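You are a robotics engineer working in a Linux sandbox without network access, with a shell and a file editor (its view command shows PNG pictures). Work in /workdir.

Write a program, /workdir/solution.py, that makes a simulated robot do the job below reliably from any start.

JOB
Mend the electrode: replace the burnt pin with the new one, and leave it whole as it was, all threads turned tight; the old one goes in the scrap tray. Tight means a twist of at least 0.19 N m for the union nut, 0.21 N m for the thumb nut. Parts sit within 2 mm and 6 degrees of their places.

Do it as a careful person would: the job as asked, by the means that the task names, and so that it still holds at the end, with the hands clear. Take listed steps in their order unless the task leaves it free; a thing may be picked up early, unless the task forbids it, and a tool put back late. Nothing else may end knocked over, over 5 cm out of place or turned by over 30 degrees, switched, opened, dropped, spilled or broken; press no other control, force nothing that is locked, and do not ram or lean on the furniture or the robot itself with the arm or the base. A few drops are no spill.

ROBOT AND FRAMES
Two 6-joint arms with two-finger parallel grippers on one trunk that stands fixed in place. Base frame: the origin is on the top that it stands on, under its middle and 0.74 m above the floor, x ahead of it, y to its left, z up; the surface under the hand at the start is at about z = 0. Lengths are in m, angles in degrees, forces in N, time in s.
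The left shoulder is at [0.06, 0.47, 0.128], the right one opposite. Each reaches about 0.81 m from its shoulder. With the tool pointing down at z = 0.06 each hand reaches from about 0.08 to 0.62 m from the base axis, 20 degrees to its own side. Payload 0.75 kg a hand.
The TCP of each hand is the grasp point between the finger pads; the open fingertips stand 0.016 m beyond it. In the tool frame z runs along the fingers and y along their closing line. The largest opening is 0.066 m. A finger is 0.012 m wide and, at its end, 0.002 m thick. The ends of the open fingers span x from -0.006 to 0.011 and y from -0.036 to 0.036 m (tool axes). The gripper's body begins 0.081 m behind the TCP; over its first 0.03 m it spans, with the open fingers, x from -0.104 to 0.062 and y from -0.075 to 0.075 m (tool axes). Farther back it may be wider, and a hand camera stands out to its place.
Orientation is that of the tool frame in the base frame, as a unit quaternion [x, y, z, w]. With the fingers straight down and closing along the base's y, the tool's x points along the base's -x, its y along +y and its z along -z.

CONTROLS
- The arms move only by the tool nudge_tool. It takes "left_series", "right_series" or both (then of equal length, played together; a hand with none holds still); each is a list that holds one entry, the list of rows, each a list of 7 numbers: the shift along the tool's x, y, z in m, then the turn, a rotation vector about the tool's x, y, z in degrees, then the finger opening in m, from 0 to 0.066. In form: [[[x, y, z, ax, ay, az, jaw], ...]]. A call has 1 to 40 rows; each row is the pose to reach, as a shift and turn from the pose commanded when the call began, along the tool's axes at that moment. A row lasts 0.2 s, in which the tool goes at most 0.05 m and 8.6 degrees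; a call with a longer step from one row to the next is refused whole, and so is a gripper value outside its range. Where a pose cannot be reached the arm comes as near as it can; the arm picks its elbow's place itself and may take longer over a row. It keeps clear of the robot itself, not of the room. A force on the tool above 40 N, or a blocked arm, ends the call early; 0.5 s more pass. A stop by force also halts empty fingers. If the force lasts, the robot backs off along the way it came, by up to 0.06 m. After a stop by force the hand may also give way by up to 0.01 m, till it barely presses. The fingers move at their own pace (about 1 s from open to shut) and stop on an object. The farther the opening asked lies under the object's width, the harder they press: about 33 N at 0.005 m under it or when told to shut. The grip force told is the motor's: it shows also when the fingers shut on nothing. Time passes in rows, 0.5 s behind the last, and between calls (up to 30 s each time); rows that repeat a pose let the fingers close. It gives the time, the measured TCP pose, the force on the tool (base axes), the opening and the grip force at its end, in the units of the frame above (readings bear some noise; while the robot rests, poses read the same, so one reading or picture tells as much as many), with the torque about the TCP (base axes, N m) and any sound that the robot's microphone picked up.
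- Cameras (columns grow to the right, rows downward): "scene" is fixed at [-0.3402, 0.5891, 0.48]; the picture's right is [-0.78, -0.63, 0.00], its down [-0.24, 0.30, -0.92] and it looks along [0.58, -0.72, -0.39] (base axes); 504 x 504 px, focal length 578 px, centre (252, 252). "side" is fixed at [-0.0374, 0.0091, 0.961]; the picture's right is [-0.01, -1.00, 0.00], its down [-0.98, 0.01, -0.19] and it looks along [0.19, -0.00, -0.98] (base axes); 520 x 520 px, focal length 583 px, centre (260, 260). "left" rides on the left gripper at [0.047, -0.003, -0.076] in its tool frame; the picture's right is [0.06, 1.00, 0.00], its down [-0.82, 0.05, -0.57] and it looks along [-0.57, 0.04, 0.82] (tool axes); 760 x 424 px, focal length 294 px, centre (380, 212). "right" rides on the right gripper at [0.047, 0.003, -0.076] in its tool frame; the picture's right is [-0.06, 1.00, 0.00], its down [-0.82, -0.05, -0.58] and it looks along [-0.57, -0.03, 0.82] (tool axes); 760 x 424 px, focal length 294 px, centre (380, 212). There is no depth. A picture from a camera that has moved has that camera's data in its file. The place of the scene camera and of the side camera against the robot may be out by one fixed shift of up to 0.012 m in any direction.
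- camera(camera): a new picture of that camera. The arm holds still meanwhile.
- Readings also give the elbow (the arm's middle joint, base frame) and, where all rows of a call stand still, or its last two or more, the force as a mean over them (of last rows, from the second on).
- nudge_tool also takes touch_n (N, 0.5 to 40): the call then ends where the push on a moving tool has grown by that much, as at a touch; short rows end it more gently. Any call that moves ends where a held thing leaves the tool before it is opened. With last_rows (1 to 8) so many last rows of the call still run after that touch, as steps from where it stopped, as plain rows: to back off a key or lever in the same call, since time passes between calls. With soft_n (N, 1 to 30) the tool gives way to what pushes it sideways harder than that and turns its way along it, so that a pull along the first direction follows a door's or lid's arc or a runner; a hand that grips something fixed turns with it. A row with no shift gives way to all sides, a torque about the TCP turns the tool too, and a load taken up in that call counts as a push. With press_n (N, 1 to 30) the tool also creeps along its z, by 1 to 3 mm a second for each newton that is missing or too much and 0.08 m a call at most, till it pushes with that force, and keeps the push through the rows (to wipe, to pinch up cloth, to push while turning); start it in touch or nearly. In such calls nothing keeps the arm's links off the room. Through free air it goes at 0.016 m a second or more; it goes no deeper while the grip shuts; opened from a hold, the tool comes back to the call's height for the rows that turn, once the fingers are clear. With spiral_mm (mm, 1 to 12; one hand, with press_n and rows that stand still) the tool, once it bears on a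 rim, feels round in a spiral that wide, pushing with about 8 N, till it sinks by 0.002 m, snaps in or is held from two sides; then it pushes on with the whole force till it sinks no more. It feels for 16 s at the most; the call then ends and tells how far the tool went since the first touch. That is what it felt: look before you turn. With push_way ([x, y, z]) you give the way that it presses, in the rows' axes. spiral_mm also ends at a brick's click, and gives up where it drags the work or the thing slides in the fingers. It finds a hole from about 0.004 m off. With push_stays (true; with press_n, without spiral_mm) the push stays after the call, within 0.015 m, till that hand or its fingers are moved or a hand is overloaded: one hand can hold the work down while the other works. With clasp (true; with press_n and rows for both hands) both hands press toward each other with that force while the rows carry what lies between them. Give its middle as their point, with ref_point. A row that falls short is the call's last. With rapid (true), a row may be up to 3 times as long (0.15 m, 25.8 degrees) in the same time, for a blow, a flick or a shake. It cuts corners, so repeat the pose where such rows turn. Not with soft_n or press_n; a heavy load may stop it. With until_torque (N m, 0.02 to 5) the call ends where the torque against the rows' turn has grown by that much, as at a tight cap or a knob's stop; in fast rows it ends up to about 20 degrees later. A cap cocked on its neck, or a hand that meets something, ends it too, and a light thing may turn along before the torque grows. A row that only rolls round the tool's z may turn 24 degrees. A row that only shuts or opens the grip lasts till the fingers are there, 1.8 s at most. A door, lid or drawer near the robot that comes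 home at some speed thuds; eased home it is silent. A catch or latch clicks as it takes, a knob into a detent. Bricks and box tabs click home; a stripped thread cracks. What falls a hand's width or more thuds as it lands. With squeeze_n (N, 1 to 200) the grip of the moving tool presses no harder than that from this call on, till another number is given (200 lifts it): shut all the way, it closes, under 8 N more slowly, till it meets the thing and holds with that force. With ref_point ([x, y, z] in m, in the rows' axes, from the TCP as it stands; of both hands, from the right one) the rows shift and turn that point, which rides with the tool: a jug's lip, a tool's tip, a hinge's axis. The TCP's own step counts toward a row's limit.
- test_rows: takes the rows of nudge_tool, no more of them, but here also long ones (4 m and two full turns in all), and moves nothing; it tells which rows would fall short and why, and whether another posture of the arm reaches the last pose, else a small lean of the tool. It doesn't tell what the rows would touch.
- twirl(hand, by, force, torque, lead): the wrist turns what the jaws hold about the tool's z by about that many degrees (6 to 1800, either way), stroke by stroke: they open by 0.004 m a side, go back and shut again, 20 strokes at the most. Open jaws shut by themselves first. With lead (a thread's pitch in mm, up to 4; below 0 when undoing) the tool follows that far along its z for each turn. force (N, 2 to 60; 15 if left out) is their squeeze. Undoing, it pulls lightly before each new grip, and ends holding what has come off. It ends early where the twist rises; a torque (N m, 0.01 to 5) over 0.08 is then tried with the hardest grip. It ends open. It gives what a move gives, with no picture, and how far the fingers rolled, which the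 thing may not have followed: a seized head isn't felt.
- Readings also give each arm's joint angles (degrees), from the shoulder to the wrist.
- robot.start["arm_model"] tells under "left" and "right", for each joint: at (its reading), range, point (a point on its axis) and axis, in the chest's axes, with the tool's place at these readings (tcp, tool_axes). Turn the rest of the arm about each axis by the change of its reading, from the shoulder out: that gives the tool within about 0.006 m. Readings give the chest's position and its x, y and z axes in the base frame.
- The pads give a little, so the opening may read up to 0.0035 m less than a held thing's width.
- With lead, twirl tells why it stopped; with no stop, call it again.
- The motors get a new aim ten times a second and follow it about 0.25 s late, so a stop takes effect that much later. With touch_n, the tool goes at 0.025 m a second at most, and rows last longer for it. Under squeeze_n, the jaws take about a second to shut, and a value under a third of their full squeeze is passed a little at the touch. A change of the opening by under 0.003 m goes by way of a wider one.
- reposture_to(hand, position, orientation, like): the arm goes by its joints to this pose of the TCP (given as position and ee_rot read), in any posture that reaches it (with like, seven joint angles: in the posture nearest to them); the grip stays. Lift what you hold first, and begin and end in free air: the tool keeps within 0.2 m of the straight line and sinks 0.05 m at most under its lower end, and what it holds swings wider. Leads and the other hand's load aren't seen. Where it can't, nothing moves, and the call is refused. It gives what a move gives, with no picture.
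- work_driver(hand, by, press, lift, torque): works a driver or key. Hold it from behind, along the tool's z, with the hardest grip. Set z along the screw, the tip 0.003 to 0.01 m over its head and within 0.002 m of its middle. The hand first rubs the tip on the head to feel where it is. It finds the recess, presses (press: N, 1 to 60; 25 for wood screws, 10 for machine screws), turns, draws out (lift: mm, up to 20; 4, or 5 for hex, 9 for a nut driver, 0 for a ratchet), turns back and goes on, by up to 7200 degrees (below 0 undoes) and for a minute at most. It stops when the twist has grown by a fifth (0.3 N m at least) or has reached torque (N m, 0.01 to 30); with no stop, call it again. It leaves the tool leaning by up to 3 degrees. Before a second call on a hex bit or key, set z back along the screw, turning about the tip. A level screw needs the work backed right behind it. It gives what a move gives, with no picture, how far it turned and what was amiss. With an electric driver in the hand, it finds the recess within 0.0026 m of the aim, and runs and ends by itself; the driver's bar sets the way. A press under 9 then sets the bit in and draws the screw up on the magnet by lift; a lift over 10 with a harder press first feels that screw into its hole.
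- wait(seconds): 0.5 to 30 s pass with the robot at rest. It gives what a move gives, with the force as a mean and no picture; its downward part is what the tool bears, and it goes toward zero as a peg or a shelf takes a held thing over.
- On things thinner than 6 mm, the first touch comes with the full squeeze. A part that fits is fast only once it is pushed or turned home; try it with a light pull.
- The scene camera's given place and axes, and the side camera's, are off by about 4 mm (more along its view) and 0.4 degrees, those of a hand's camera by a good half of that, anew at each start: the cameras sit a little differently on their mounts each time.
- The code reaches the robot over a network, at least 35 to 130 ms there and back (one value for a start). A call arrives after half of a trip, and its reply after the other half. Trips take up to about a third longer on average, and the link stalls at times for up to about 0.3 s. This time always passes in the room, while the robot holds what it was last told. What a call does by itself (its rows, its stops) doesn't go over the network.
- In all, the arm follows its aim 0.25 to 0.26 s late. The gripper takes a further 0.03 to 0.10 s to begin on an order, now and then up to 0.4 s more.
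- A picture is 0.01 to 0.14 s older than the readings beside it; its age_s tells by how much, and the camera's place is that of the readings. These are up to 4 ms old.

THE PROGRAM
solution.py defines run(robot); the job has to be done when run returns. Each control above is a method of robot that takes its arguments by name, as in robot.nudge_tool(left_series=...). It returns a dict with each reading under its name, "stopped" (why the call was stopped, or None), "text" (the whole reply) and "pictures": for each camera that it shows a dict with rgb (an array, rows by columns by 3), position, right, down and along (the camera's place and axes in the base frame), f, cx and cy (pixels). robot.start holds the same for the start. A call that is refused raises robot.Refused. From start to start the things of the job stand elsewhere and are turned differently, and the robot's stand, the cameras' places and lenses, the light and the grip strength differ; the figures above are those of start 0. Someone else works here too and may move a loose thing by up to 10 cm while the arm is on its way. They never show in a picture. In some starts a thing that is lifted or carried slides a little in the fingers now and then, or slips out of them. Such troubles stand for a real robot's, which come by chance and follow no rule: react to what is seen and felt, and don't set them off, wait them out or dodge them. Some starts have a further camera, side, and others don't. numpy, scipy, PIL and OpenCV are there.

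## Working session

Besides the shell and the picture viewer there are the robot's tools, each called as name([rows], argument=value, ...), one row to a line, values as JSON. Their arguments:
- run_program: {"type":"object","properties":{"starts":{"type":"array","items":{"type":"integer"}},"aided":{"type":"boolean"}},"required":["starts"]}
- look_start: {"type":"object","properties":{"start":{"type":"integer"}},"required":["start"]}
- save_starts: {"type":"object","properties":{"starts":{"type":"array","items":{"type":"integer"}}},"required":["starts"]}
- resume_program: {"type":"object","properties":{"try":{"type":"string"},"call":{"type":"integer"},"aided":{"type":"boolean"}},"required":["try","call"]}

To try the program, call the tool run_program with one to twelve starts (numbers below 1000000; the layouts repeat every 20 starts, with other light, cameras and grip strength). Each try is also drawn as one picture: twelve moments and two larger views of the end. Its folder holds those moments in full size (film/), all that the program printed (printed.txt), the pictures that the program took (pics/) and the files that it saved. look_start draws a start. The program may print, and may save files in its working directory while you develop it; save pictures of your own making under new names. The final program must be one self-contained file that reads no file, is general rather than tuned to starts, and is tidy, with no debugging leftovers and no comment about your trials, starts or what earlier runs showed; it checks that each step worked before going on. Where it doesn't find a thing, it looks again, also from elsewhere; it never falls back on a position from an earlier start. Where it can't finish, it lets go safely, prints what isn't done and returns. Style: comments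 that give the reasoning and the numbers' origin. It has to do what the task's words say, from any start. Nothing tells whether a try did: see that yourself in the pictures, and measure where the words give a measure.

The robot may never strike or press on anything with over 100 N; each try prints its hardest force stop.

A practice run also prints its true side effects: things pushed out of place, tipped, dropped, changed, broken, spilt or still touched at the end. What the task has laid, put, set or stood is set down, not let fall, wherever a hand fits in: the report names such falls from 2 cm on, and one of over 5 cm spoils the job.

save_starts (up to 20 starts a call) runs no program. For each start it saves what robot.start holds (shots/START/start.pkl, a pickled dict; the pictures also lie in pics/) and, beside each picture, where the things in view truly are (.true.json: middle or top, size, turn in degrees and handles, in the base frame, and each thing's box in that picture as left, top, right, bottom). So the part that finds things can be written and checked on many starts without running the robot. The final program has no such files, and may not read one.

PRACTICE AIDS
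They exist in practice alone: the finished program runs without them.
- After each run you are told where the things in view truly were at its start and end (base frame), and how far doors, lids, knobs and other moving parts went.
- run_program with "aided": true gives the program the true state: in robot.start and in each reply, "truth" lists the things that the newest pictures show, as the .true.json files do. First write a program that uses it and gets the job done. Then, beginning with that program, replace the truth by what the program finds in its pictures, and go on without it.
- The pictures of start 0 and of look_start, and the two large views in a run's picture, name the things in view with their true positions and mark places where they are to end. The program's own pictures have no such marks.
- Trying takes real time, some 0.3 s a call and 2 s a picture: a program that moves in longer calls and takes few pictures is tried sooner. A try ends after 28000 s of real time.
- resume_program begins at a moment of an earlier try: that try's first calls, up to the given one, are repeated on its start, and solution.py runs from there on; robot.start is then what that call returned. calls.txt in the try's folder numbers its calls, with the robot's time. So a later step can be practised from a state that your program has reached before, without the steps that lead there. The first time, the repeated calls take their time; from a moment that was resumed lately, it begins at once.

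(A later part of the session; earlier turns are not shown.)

```bash
cd /workdir; ls dev; cat dev/p1_geom.py dev/p2_vis.py
```

```text
a1.py
a10.py
a11.py
a2.py
a3.py
a4.py
a4b.py
a5.py
a6.py
a7.py
a8.py
a9.py
base0.py
build.py
bundle.py
dbg.py
e1.py
e2.py
kin.py
lib.py
m0.py
m1.py
m2.py
m3.py
m4.py
m5.py
m6.py
mont.py
p1_geom.py
p2_vis.py
p3_arm.py
p4_things.py
vis.py
import cv2
import numpy as np
from scipy.spatial.transform import Rotation

MM = 0.001
DEG = np.pi / 180
UP = np.array([0.0, 0.0, 1.0])


# ---------------------------------------------------------------- rigid motions (4 x 4 matrices)

def pose(p=(0, 0, 0), rot=None):
    T = np.eye(4)
    T[:3, 3] = p
    if rot is not None:
        T[:3, :3] = rot
    return T


def turn(vector):
    return cv2.Rodrigues(np.array(vector, float))[0]


def inv(T):
    return pose(-T[:3, :3].T @ T[:3, 3], T[:3, :3].T)


def apply(T, points):
    return points @ T[:3, :3].T + T[:3, 3]


def twist(x):
    """The motion given by a shift x[:3] and a rotation vector x[3:]."""
    return pose(x[:3], turn(x[3:]))


def untwist(T):
    return np.r_[T[:3, 3], Rotation.from_matrix(T[:3, :3]).as_rotvec()]


def adjoint(T):
    """Takes a small twist in T's own axes to the same twist in the axes that T is given in."""
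    rot = T[:3, :3]
    return np.block([[rot, np.cross(T[:3, 3], rot.T).T], [np.zeros((3, 3)), rot]])


def upright(p, yaw=0.0):
    return pose(p, turn([0, 0, yaw]))


def fingers_down(p, yaw):
    """Tool pose with the fingers straight down; at yaw 0 they close along the base's y."""
    return pose(p, turn([0, 0, yaw]) @ np.diag([-1.0, 1.0, -1.0]))


def raised(T, height):
    return pose(height * UP) @ T


def tilt_of(T):
    return np.arccos(np.clip(T[2, 2], -1, 1))


def yaw_of(T):
    """The yaw of an upright part or of a tool with the fingers down: both go by their y axis."""
    return np.arctan2(-T[0, 1], T[1, 1])


def wrap(angle, period=2 * np.pi):
    return (angle + period / 2) % period - period / 2


def spread(shift_mm, turn_deg, of=np.eye(4)):
    """Covariance of a twist of the pose `of`, from standard deviations (one or three of each kind)
    along the axes that the pose is given in."""
    axes = adjoint(pose(rot=of[:3, :3]))
    return axes.T @ np.diag(np.r_[np.ones(3) * shift_mm * MM, np.ones(3) * turn_deg * DEG] ** 2) @ axes


# ---------------------------------------------------------------- shapes and their edges

class Solid:
    """An upright piece of a thing, given in mm: a rectangle `core` (half sizes) rounded by r, so a
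    disc where there is no core. `edges` names those that show well in a picture: t(op rim),
    b(ottom rim), s(ide outline of a round piece), h(ole rims on top), u(nderside hole rims)."""

    def __init__(self, z0, z1, r, edges, core=(0, 0), at=(0, 0), holes=(), r_top=None, hollow=False):
        self.z0, self.z1, self.r, self.edges, self.hollow = z0 * MM, z1 * MM, r * MM, edges, hollow
        self.r_top = self.r if r_top is None else r_top * MM
        self.core, self.at = np.array(core) * MM, np.array(at) * MM
        self.holes = [np.array(hole) * MM for hole in holes]

    def radius(self, z):
        return self.r + (self.r_top - self.r) * (z - self.z0) / (self.z1 - self.z0)

    @staticmethod
    def rim(centre, core, r, z, step):
        points, ways = [], []
        for k, corner in enumerate([(1, 1), (-1, 1), (-1, -1), (1, -1)]):
            count = max(1, round(r * np.pi / 2 / step))
            arc = (k + (np.arange(count) + 0.5) / count) * np.pi / 2
            along = np.arange(step / 2, 2 * core[k % 2], step)
            a = np.r_[arc, np.full(len(along), (k + 1) * np.pi / 2)]
            way = np.c_[-np.sin(a), np.cos(a)]
            points.append(centre + core * corner + r * np.c_[np.cos(a), np.sin(a)]
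                          + np.r_[0 * arc, along][:, None] * way)
            ways.append(way)
        points, ways = np.vstack(points), np.vstack(ways)
        return np.c_[points, np.full(len(points), z)], np.c_[ways, np.zeros(len(ways))]

    def edge_points(self, eye, step):
        """Points on the edges, `step` apart, with the edges' directions."""
        if 't' in self.edges:
            yield self.rim(self.at, self.core, self.r_top, self.z1, step)
        if 'b' in self.edges:
            yield self.rim(self.at, self.core, self.r, self.z0, step)
        for kind, z in (('h', self.z1), ('u', self.z0)):
            if kind in self.edges:
                for x, y, r in self.holes:
                    yield self.rim(self.at + [x, y], np.zeros(2), r, z, step)
        to_eye = eye[:2] - self.at
        if 's' in self.edges and np.hypot(*to_eye) > abs(self.radius(eye[2])):
            count = max(1, int((self.z1 - self.z0) / step))
            for side in (1, -1):
                a = np.arctan2(to_eye[1], to_eye[0]) + side * np.arccos(self.radius(eye[2]) / np.hypot(*to_eye))
                out = np.array([np.cos(a), np.sin(a)])
                foot, top = np.r_[self.at + self.r * out, self.z0], np.r_[self.at + self.r_top * out, self.z1]
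                yield line_points(foot, top, count)

    def cloud(self):
        """Points all over the piece, close enough that a finger can't slip between them."""
        levels = np.linspace(self.z0, self.z1, int((self.z1 - self.z0) / 0.012) + 2)
        points = [self.rim(self.at, self.core, self.radius(z), z, 0.004)[0] for z in levels]
        if not self.hollow:
            x, y = np.meshgrid(*(np.linspace(-half, half, int(half / 0.003) + 1) for half in self.core))
            points.append(np.c_[x.ravel(), y.ravel(), np.full(x.size, self.z1)] + [*self.at, 0])
        return np.vstack(points)

    def hides(self, points, eye, grow):
        """Which lines of sight from the points to the eye pass through this piece."""
        if self.hollow:
            return np.zeros(len(points), bool)
        sight = eye - points
        rise = np.where(np.abs(sight[:, 2]) < 1e-9, 1e-9, sight[:, 2])
        ends = (np.array([[self.z0 - grow], [self.z1 + grow]]) - points[:, 2]) / rise
        first, last = np.clip(ends.min(0), 0, 1), np.clip(ends.max(0), 0, 1)
        # The point nearest to the axis is among those tried, so a thin post is not stepped over.
        nearest = ((self.at - points[:, :2]) * sight[:, :2]).sum(1) / ((sight[:, :2] ** 2).sum(1) + 1e-12)
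        t = np.c_[np.linspace(first, last, 7).T, np.clip(nearest, first, last)]
        tried = points[:, None] + t[..., None] * sight[:, None]
        xy = tried[..., :2] - self.at
        out = np.abs(xy) - self.core
        inside = np.linalg.norm(np.maximum(out, 0), axis=2) < self.radius(tried[..., 2]) + grow
        for x, y, r in self.holes:
            inside &= np.linalg.norm(xy - [x, y], axis=2) > r - grow
        return inside.any(1) & (last > first)


def line_points(a, b, count):
    share = (np.arange(count)[:, None] + 0.5) / count
    return a + share * (b - a), np.tile((b - a) / np.linalg.norm(b - a), (count, 1))


class Lines:
    """Straight edges that hide nothing: the outline of the fingers."""

    def __init__(self, ends):
        self.ends = ends
        self.at, self.z1 = np.zeros(2), 0.0

    def edge_points(self, eye, step):
        for a, b in self.ends:
            yield line_points(a, b, int(np.linalg.norm(b - a) / step) + 1)

    def hides(self, points, eye, grow):
        return np.zeros(len(points), bool)


# Three edges of the finger on the tool's +y side, in mm from the middle of its closed tip's plane
# (x, y, z of both ends), triangulated from pictures at several openings: the far edge of its inner
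# face, its tip, and the near edge of its back.
FINGER_EDGES = np.array([[[-2.7, 0.34, 12.0], [-17.77, 4.46, -30.0]],
                         [[-0.35, -0.1, 15.39], [7.15, 0.02, 15.65]],
                         [[9.1, 3.4, 12.0], [15.45, 17.68, -20.0]]]) * MM


def finger_edges(opening):
    return [Lines([(ends + [0, opening / 2, 0]) * [1, side, 1] for ends in FINGER_EDGES for side in (1, -1)])]


# ---------------------------------------------------------------- fitting shapes to a picture

FARTHEST_SLIDE = 48   # px: 9 degrees of the camera's view, more than the hand is ever read wrong


class View:
    """A hand camera's picture with its colour gradients. Poses given to it are in the camera's frame."""

    def __init__(self, picture):
        self.rgb = np.asarray(picture['rgb'])
        self.f = picture['f']
        self.centre = np.array([picture['cx'], picture['cy']]) - 0.5   # pixel 0 spans 0 to 1
        self.size = np.array(self.rgb.shape[1::-1])
        self.blind = np.zeros(self.rgb.shape[:2], np.uint8)
        smooth = cv2.GaussianBlur(self.rgb.astype(np.float32), (0, 0), 0.8)
        grey = smooth.mean(2, keepdims=True)
        # Hue counts double, since shade changes the brightness but not the hue; dividing by the
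        # brightness around makes the gradients the same in any light.
        mixed = grey + 2 * cv2.GaussianBlur(smooth - grey, (0, 0), 0.7)
        gain = 1 / (cv2.GaussianBlur(grey, (0, 0), 2.0)[..., None] + 30) / np.sqrt(3) / 8
        self.gx = cv2.Sobel(mixed, cv2.CV_32F, 1, 0) * gain
        self.gy = cv2.Sobel(mixed, cv2.CV_32F, 0, 1) * gain
        self.edge_maps = None

    def edgy(self, above):
        """The pixels where the colour changes faster than `above`."""
        return (self.gx ** 2 + self.gy ** 2).sum(2) > above ** 2

    def tinted(self, tint):
        """The pixels whose hue lies in the range `tint` (degrees), and that are clearly coloured."""
        hue, saturation, _ = cv2.split(cv2.cvtColor(cv2.blur(self.rgb, (3, 3)) / np.float32(255), cv2.COLOR_RGB2HSV))
        return ((hue - tint[0]) % 360 < tint[1] - tint[0]) & (saturation > 0.38)

    def outline(self, points, grow=0):
        """The pixels inside the hull of the points."""
        mask = np.zeros_like(self.blind)
        points = points[points[:, 2] > 0.01]
        if len(points) > 2:
            hull = cv2.convexHull(np.clip(self.project(points), -3000, 3000).round().astype(np.int32))
            cv2.fillConvexPoly(mask, hull, 1)
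            if grow:
                cv2.polylines(mask, [hull], True, 1, 2 * grow)
        return mask > 0

    def patches(self, mask, radius, least):
        """The middles of the patches of about that radius (px) that the mask fills by the share `least`."""
        small = cv2.resize((mask & (self.blind == 0)).astype(np.float32), None, fx=0.25, fy=0.25,
                           interpolation=cv2.INTER_AREA)
        filled = cv2.GaussianBlur(small, (0, 0), radius / 6, borderType=cv2.BORDER_CONSTANT)
        side = int(radius / 4) * 2 + 3
        v, u = np.nonzero((filled == cv2.dilate(filled, np.ones((side, side)))) & (filled > least))
        return (np.c_[u, v] * 4 + 1.5)[np.argsort(-filled[v, u])]

    def project(self, points):
        return self.centre + self.f * points[..., :2] / np.maximum(points[..., 2:], 1e-4)

    def shows(self, points):
        """Which points lie in the picture and not behind the fingers."""
        uv = self.project(points)
        ok = (points[..., 2] > 0.02) & (uv > 2).all(-1) & (uv < self.size - 3).all(-1)
        u, v = np.round(uv[ok]).astype(int).T
        ok[ok] = self.blind[v, u] == 0
        return ok

    def mask_fingers(self, tool, opening):
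        """Blinds all beyond each finger's outline, the gripper's dark body included."""
        for side in (1, -1):
            inner, tip, back = (FINGER_EDGES + [0, opening / 2, 0]) * [1, side, 1]
            outline = self.project(apply(tool, np.array(
                [inner[0] + 1.6 * (inner[1] - inner[0]), inner[0], tip[0] - [MM, 0, 0], tip[1] + [MM, 0, 0],
                 back[0], back[1]])))
            outward = np.sign(outline[-1, 0] - outline[3, 0]) * 2000
            corners = np.vstack([outline, outline[-1] + [outward, -0.06 * abs(outward)],
                                 outline[0] + [outward, 500], outline[0] + [0, 500]])
            cv2.fillPoly(self.blind, [np.round(corners).astype(np.int32)], 1)
        self.blind = cv2.dilate(self.blind, np.ones((7, 7), np.uint8))

    def visible_edges(self, T, shape, others):
        """Points about 3 px apart on the edges of `shape` that nothing in `others` (shape, pose) hides."""
        eye = inv(T)[:3, 3]
        found = [edge for solid in shape for edge in solid.edge_points(
            eye, 3 * np.linalg.norm(eye - [*solid.at, solid.z1]) / self.f)]
        points, ways = (np.vstack(column) for column in zip(*found))
        ok = self.shows(apply(T, points))
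        for solids, back, grow in [(shape, np.eye(4), -0.15 * MM)] + [
                (solids, inv(at) @ T, 0.3 * MM) for solids, at in others]:
            for solid in solids:
                ok[ok] = ~solid.hides(apply(back, points[ok]), apply(back, eye), grow)
        return points[ok], ways[ok]

    def linearise(self, T, points, ways):
        """Each point's pixel, the edge's normal there, and how a twist of the thing moves it along that."""
        seen = apply(T, points)
        uv = self.project(seen)
        along = self.project(seen + 1e-4 * ways @ T[:3, :3].T) - uv
        normal = along[:, ::-1] * [1, -1] / (np.linalg.norm(along, axis=1, keepdims=True) + 1e-12)
        rate = self.f / seen[:, 2:] * np.c_[normal, -(normal * seen[:, :2]).sum(1) / seen[:, 2]] @ T[:3, :3]
        return uv, normal, np.c_[rate, np.cross(points, rate)]

    def edges_near(self, uv, normal, reach):
        """Where along each normal the picture has an edge running the right way, and how clear it is."""
        offsets = np.arange(-reach, reach + 0.01, 0.5)
        at = (uv[:, None] + offsets[None, :, None] * normal[:, None]).astype(np.float32)
        gx, gy = (cv2.remap(g, at[..., 0], at[..., 1], cv2.INTER_CUBIC) for g in (self.gx, self.gy))
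        nx, ny = normal[:, 0, None, None], normal[:, 1, None, None]
        across, along = np.linalg.norm(gx * nx + gy * ny, axis=2), np.linalg.norm(gy * nx - gx * ny, axis=2)
        before, here, after = across[:, :-2], across[:, 1:-1], across[:, 2:]
        peak = (here > before) & (here >= after) & (here > 1.8 * along[:, 1:-1])
        where = offsets[1:-1] + peak * 0.25 * (after - before) / np.maximum(2 * here - before - after, 1e-9)
        # Grain and the bench's mottling stay under about 0.012; from 0.05 on an edge is beyond doubt.
        return where, peak * np.clip((here - 0.012) / 0.04, 0, 1) * 1.5 * np.sqrt(here / (here + 0.1))

    def fit(self, expected, doubt, shape, others, start, scales):
        """Draws the shape onto the edges near it, with a reach that shrinks through `scales` (px).
        `doubt` is the covariance of its twist from `expected`."""
        T, prior = start, np.linalg.inv(doubt)
        for scale in scales:
            points, ways = self.visible_edges(T, shape, others)
            if len(points) < 12:
                return Fit(T)
            uv, normal, J = self.linearise(T, points, ways)
            where, clear = self.edges_near(uv, normal, int(3 * scale + 1))
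            pull, x = prior @ untwist(inv(expected) @ T), np.zeros(6)
            for _ in range(5):
                vote = clear * np.exp(-0.5 * ((where - (J @ x)[:, None]) / scale) ** 2)
                goal = (vote * where).sum(1) / (vote.sum(1) + 1e-9)
                hit = vote.sum(1) / (vote.sum(1) + 0.15)
                weight = hit / (6 * scale ** 2)   # neighbours err alike: six points count as one
                information = J.T @ (weight[:, None] * J)
                x = np.linalg.solve(information + prior, J.T @ (weight * goal) - pull)
            T = T @ twist(x)
        return Fit(T, hit.mean(), len(points), information, J.T @ (weight * (goal - J @ x)))

    def slide(self, T, shape, reach, others=()):
        """Slides the shape's outline over the picture by up to `reach` px, to where most of it lies on
        edges. The pose is turned about the camera to match."""
        points, ways = self.visible_edges(T, shape, others)
        if len(points) < 12:
            return Fit(T)
        uv, normal, _ = self.linearise(T, points, ways)
        if self.edge_maps is None:
            self.edge_maps = []
            for a in np.arange(8) * np.pi / 8:
                across = np.linalg.norm(self.gx * np.cos(a) + self.gy * np.sin(a), axis=2)
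                along = np.linalg.norm(self.gy * np.cos(a) - self.gx * np.sin(a), axis=2)
                clear = np.clip((across - 1.5 * along - 0.01) / 0.04, 0, 1).astype(np.float32) * (self.blind == 0)
                clear = cv2.GaussianBlur(cv2.dilate(clear, np.ones((3, 3))), (0, 0), 1.2)
                self.edge_maps.append(np.pad(clear, FARTHEST_SLIDE))
        reach = int(min(reach, FARTHEST_SLIDE))
        bins = np.round(np.arctan2(normal[:, 1], normal[:, 0]) / np.pi * 8).astype(int) % 8
        score = sum(self.edge_maps[k][v - reach:v + reach + 1, u - reach:u + reach + 1]
                    for (u, v), k in zip(np.round(uv).astype(int) + FARTHEST_SLIDE, bins))
        shift = np.array(np.unravel_index(score.argmax(), score.shape))[::-1] - reach
        was, now = self.ray(uv.mean(0)), self.ray(uv.mean(0) + shift)
        return Fit(pose(rot=turn(np.cross(was, now))) @ T, score.max() / len(points), len(points))

    def match(self, expected, doubt, shape, others=()):
        """Fits the shape; where the doubt is more than the fit can bridge, it is first slid into place."""
        blur = self.f * np.sqrt(np.linalg.eigvalsh(doubt[:3, :3]).max()) / np.linalg.norm(expected[:3, 3])
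        start = self.slide(expected, shape, 3 * blur, others).T if blur > 3 else expected
        return self.fit(expected, doubt, shape, others, start, (5, 3, 2, 1.4, 1, 0.7)[0 if blur > 8 else 1:])

    def ray(self, uv):
        way = np.r_[(np.array(uv) - self.centre) / self.f, 1]
        return way / np.linalg.norm(way)


class Fit:
    """A fitted pose, the share of the model's edge points that found an edge, their count, and what
    the picture alone says of the pose (information and pull on its twist)."""

    def __init__(self, T, share=0.0, count=0, information=np.zeros((6, 6)), pull=np.zeros(6)):
        self.T, self.share, self.count, self.information, self.pull = T, share, count, information, pull
        # Of two poses, the better one explains more edges without asking for some that aren't there.
        self.score = count * (share - 0.45)
```

```bash
cd /workdir; cat dev/p3_arm.py
```

```text
# ---------------------------------------------------------------- one arm: true pose and exact moves

# The camera in the tool's frame, as the task gives it (mm, and the picture's right and line of sight).
MOUNTS = {'left': ((47, -3, -76), (0.0598, 0.9982, 0), (-0.5738, 0.0349, 0.8183)),
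          'right': ((47, 3, -76), (-0.0598, 0.9982, 0), (-0.5738, -0.0349, 0.8183))}
JOINTS = [0, 1, 3, 4, 5, 6]   # the third of the seven listed joints is fixed
WIDE_OPEN = 0.066
# How far each joint stays behind its command through friction, as seen in slow steps to and fro.
SLACK = np.array([0.2, 0.8, 0.6, 0.25, 0.28, 0.25]) * DEG


class Trouble(Exception):
    """A step could not be done."""


class Arm:
    """Knows where the hand truly is. The readings are put right by 20 unknowns, learnt from pictures:
    the joints' zeros (6), the sag of shoulder and elbow with reach (2), the arm's stand against the
    jig (6) and the camera's seat on the hand (6)."""

    def __init__(self, robot, name):
        self.robot, self.name = robot, name
        model, chest = robot.start['arm_model'][name], np.array(robot.start['chest position'])
        self.home = np.array(model['at'])[JOINTS] * DEG
        self.limits = np.array(model['range'])[JOINTS] * DEG
        self.points = np.array(model['point'])[JOINTS] + chest
        self.axes = np.array(model['axis'])[JOINTS]
        self.axes /= np.linalg.norm(self.axes, axis=1, keepdims=True)
        self.home_tool = pose(robot.start[name + '_position'],
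                              Rotation.from_matrix(np.array(model['tool_axes']).T).as_matrix())
        self.shoulder = self.points[1]
        self.side = np.sign(self.shoulder[1])
        place, right, along = (np.array(v, float) for v in MOUNTS[name])
        self.mount = pose(place * MM, Rotation.from_matrix(np.c_[right, np.cross(along, right), along]).as_matrix())
        self.errors = np.zeros(20)
        # The task's 2 to 6 degrees at the tool come to about 1.5 degrees a joint. The stand is loose
        # along the bench, because the jig's place is fixed from a first, rough sighting.
        self.prior = np.diag(1 / np.r_[np.array([0.7, 0.7, 1, 1.5, 1.5, 2]) * DEG, 0.01, 0.01,
                                       np.array([25, 25, 1]) * MM, np.array([0.3, 0.3, 4]) * DEG,
                                       [1.7 * MM] * 3, [0.2 * DEG] * 3] ** 2)
        self.doubt = np.linalg.inv(self.prior)
        self.sightings = []
        self.holding, self.in_hand = None, None
        self.take(robot.start)
        self.jaw = min(WIDE_OPEN, self.opening)
        # Rows count from the commanded pose, which is never told: it is tracked for each joint,
        # together with the joint's slack, by a Kalman filter.
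        self.command, self.slack = self.q.copy(), SLACK.copy()
        self.track = np.array([np.diag([s / 2, s / 4]) ** 2 for s in SLACK])

    # ---- kinematics

    def chain(self, q):
        """The tool's pose for joint angles q, and the joints' axes and points."""
        T, axes, points = np.eye(4), [], []
        for axis, point, angle in zip(self.axes, self.points, q - self.home):
            axes.append(T[:3, :3] @ axis)
            points.append(apply(T, point))
            rot = turn(axis * angle)
            T = T @ pose(point - rot @ point, rot)
        return T @ self.home_tool, np.array(axes), np.array(points)

    def model(self, q, errors):
        """The true tool pose for the readings q, and its twist (tool axes) per joint and per unknown."""
        _, axes, points = self.chain(q)
        lever = (np.cross(points[4] - points[1:3], [0, 0, -1]) * axes[1:3]).sum(1)
        T, axes, points = self.chain(q + errors[:6] + np.r_[0, lever * errors[6:8], 0, 0, 0])
        per_joint = adjoint(inv(T)) @ np.c_[np.cross(points, axes), axes].T
        T = twist(errors[8:14]) @ T
        return T, per_joint, np.c_[per_joint, per_joint[:, 1:3] * lever, adjoint(inv(T))]

    def solve(self, goal, q, errors):
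        """Joint angles near q that bring the tool to the goal, or None if there are none."""
        for _ in range(30):
            T, per_joint, _ = self.model(q, errors)
            miss = untwist(inv(T) @ goal)
            if np.abs(miss).max() < 1e-5:
                return q
            step = np.linalg.solve(per_joint.T @ per_joint + 1e-6 * np.eye(6), per_joint.T @ miss)
            q = q + step / max(1, np.abs(step).max() / 0.4)
        return None

    def take(self, reply):
        """Keeps a reply's readings. The angles come in 0.1 degrees, the pose finer: so use the pose."""
        self.reply = reply
        read = pose(reply[self.name + '_position'], Rotation.from_quat(reply[self.name + '_ee_rot']).as_matrix())
        q = np.array(reply[self.name + '_joint angles'])[JOINTS] * DEG
        fine = self.solve(read, q, np.zeros(20))
        self.q = q if fine is None else fine
        self.opening = reply[self.name + '_opening']
        self.torque = reply[self.name + '_wrist_torque'][2]

    @property
    def tool(self):
        return self.model(self.q, self.errors)[0]

    @property
    def lens(self):
        """The camera in the tool's frame."""
        return self.mount @ twist(self.errors[14:])

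    # ---- learning from pictures

    def look(self):
        view = View(self.robot.camera(camera=self.name)['pictures'][self.name])
        view.arm, view.q, view.opening = self, self.q, self.opening
        if all(q is not None for q, *_ in self.sightings) and not self.holding:
            self.learn_lens(view)
        view.mask_fingers(inv(self.lens), self.opening)
        return view

    def camera(self, view):
        """Where the camera stood for this picture, by all that has been learnt up to now."""
        return self.model(view.q, self.errors)[0] @ self.lens

    def expect(self, q, thing, errors):
        """A thing's pose in the camera's frame, and how it twists with each unknown. With q None the
        thing is the tool itself."""
        lens = self.mount @ twist(errors[14:])
        if q is None:
            return inv(lens), -np.c_[np.zeros((6, 14)), adjoint(lens)]
        tool, _, per_unknown = self.model(q, errors)
        back = inv(thing) @ tool
        return inv(back @ lens), -np.c_[adjoint(back) @ per_unknown, adjoint(back @ lens)]

    def learn(self, q, thing, fit):
        """Adds a sighting and fits the unknowns anew. The model is good near where it was fitted, so
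        a sighting counts the less the farther from here it was made; one that is at odds with the
        rest counts less too."""
        weak = np.linalg.inv(spread(20, 10))
        self.sightings.append((q, thing, fit.T @ twist(np.linalg.solve(fit.information + weak, fit.pull)),
                               np.linalg.inv(fit.information + weak)))
        for round_ in range(4):
            here = self.tool
            normal, right = self.prior.copy(), -self.prior @ self.errors
            for q, thing, seen, noise in self.sightings[:6] + self.sightings[6:][-24:]:
                expected, J = self.expect(q, thing, self.errors)
                if q is not None:
                    tool = thing @ inv(expected) @ inv(self.lens)
                    away = untwist(inv(here) @ tool)
                    away = np.linalg.norm(away[:3]) + 0.02 * np.linalg.norm(away[3:])
                    carry = adjoint(inv(thing) @ tool)
                    noise = noise + carry @ spread(0.1 + 8 * away, 0.08 + 2 * away) @ carry.T
                weight = np.linalg.inv(noise)
                miss = untwist(inv(expected) @ seen)
                if round_:
                    weight = weight / (1 + miss @ weight @ miss / 12)
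                normal += J.T @ weight @ J
                right += J.T @ weight @ miss
            self.errors = self.errors + np.linalg.solve(normal, right)
        self.doubt = np.linalg.inv(normal)

    def learn_lens(self, view):
        """Finds the camera's seat from where the empty fingers show in its picture."""
        expected, J = self.expect(None, None, self.errors)
        fit = view.fit(expected, J @ self.doubt @ J.T, finger_edges(view.opening), (), expected,
                       (10, 8, 6, 4, 2.5, 1.5, 1, 0.7))
        if fit.share > 0.75:
            self.learn(None, None, fit)

    # ---- moving

    def posture(self, goal):
        """Joint angles for the goal with the wrist bent down and clear of all stops, or None."""
        q = np.r_[self.q[:3], 0, 80 * DEG, 0]
        q[5] = wrap(yaw_of(self.chain(q)[0]) - yaw_of(goal))
        q = self.solve(goal, q, self.errors)
        if q is not None:
            q[5] = wrap(q[5])
            # Nearly stretched (elbow under 25 degrees) or with a straight wrist, small moves of the tool
            # take large ones of the joints.
            if (np.abs(q - self.limits.mean(1)) < np.ptp(self.limits, axis=1) / 2 - 6 * DEG).all() \
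                    and q[2] > 25 * DEG and q[4] > 15 * DEG:
                return q
        return None

    def play(self, rows, **options):
        """Plays rows and tells whether they ran to their end."""
        self.take(self.robot.nudge_tool(**{self.name + '_series': [np.array(rows, float).tolist()]}, **options))
        if self.reply['stopped']:
            self.lose_track()
        return not self.reply['stopped']

    def send(self, commands, **options):
        """Plays commanded joint angles as rows."""
        while commands:
            back, rows = inv(self.chain(self.command)[0]), []
            for q in commands[:40]:
                x = untwist(back @ self.chain(q)[0])
                if np.linalg.norm(x[3:]) > 165 * DEG:   # past a half turn the rotation vector would flip
                    break
                rows.append([*x[:3], *x[3:] / DEG, self.jaw])
            if not self.play(rows, **options):
                return False
            self.command, commands = commands[len(rows) - 1].copy(), commands[len(rows):]
        return True

    def lose_track(self):
        """After a call that set the command by itself, take it to be where the arm is."""
        self.command = self.q.copy()
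        self.track[:, 0, 0] += self.slack ** 2

    def path(self, goals, step):
        """Joint angles along straight lines through the goals, `step` apart, easing in at the end."""
        path, start = [self.q], self.tool
        for goal in goals:
            x = untwist(inv(start) @ goal)
            count = int(np.ceil(max(np.linalg.norm(x[:3]) / step, np.linalg.norm(x[3:]) / (7 * DEG), 1)))
            shares = list(np.arange(1, count + 1) / count)
            if goal is goals[-1] and np.linalg.norm(x[:3]) > 0.004:
                shares[-1:] = [1 - 0.35 / count, 1 - 0.1 / count, 1]
            for share in shares:
                q = self.solve(start @ twist(share * x), path[-1], self.errors)
                if q is None:
                    raise Trouble(f'the {self.name} arm does not reach {goal[:3, 3].round(3)}')
                path.append(q)
            start = goal

    def move(self, *goals, step=0.025, free=True, **options):
        """Moves the true tool through the goals. Each joint is commanded ahead by its slack; at the end
        the command is taken back to the middle of the slack, so that the arm neither creeps on nor
        leans. `free` says that nothing will hold it back, so its lag tells the command and the slack."""
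        path = self.path(goals, step)
        way, mark, commands = np.zeros(6), path[0].copy(), []
        for q in path[1:]:
            moved = np.abs(q - mark) > 0.02 * DEG
            way[moved], mark[moved] = np.sign(q - mark)[moved], q[moved]
            commands.append(q + way * self.slack)
        commands += [commands[-1]] * 2 + [path[-1]]
        if not self.send(self.thin(commands), **options):
            return False
        self.track[:, 0, 0] += (0.03 * DEG) ** 2 + (0.003 * np.abs(path[-1] - path[0])) ** 2
        for j in np.nonzero(free * way * (self.q - path[0]) * np.sign(way * (path[-1] - path[0])) > 0.05 * DEG)[0]:
            # The joint stopped one true slack short of the command that was held.
            h = np.array([1, -way[j]])
            gain = self.track[j] @ h / (h @ self.track[j] @ h + (0.06 * DEG) ** 2)
            shift, more = gain * (self.q[j] - path[-1][j])
            self.command[j] += shift
            self.slack[j] = np.clip(self.slack[j] + more, 0.4 * SLACK[j], 2 * SLACK[j])
            self.track[j] -= np.outer(gain, h @ self.track[j])
        return True

    def thin(self, commands):
        """Splits each step that is longer than a row may be (0.05 m, 8.6 degrees)."""
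        rows, last = [], self.command
        for q in commands:
            x = untwist(inv(self.chain(last)[0]) @ self.chain(q)[0])
            count = int(max(np.linalg.norm(x[:3]) / 0.045, np.linalg.norm(x[3:]) / (8 * DEG))) + 1
            rows += [last + (q - last) * k / count for k in range(1, count + 1)]
            last = q
        return rows

    def miss(self, goal):
        """How far the tool is from the goal: the shift in the base's axes, and the angle."""
        tool = self.tool
        return goal[:3, 3] - tool[:3, 3], np.linalg.norm(untwist(inv(tool) @ goal)[3:])

    def settle(self, goal, within=0.5 * MM):
        """Corrects until the tool stands on the goal; the height may be off by twice as much."""
        for _ in range(5):
            shift, angle = self.miss(goal)
            if np.hypot(*shift[:2]) < within and abs(shift[2]) < 2 * within and angle < within / MM * DEG:
                return
            self.move(goal)

    def set_jaw(self, jaw):
        self.jaw = min(jaw, WIDE_OPEN)
        self.play([[0, 0, 0, 0, 0, 0, self.jaw]] * 2)

    def roll(self, angle, jaw, rise=0.0, rate=23 * DEG, **options):
        """Sets the jaw, then turns the last joint alone (clockwise from above if positive), rising along
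        the tool's axis as a nut does on its thread."""
        self.jaw = jaw
        shares = np.linspace(0, 1, int(abs(angle) / rate) + 2)
        if not self.play([[0, 0, -rise * share, 0, 0, angle * share / DEG, jaw] for share in shares], **options):
            return False
        self.command = self.solve(self.chain(self.command)[0] @ pose(-rise * UP), self.command, np.zeros(20))
        self.command = self.command + [0, 0, 0, 0, 0, angle]
        return True
```

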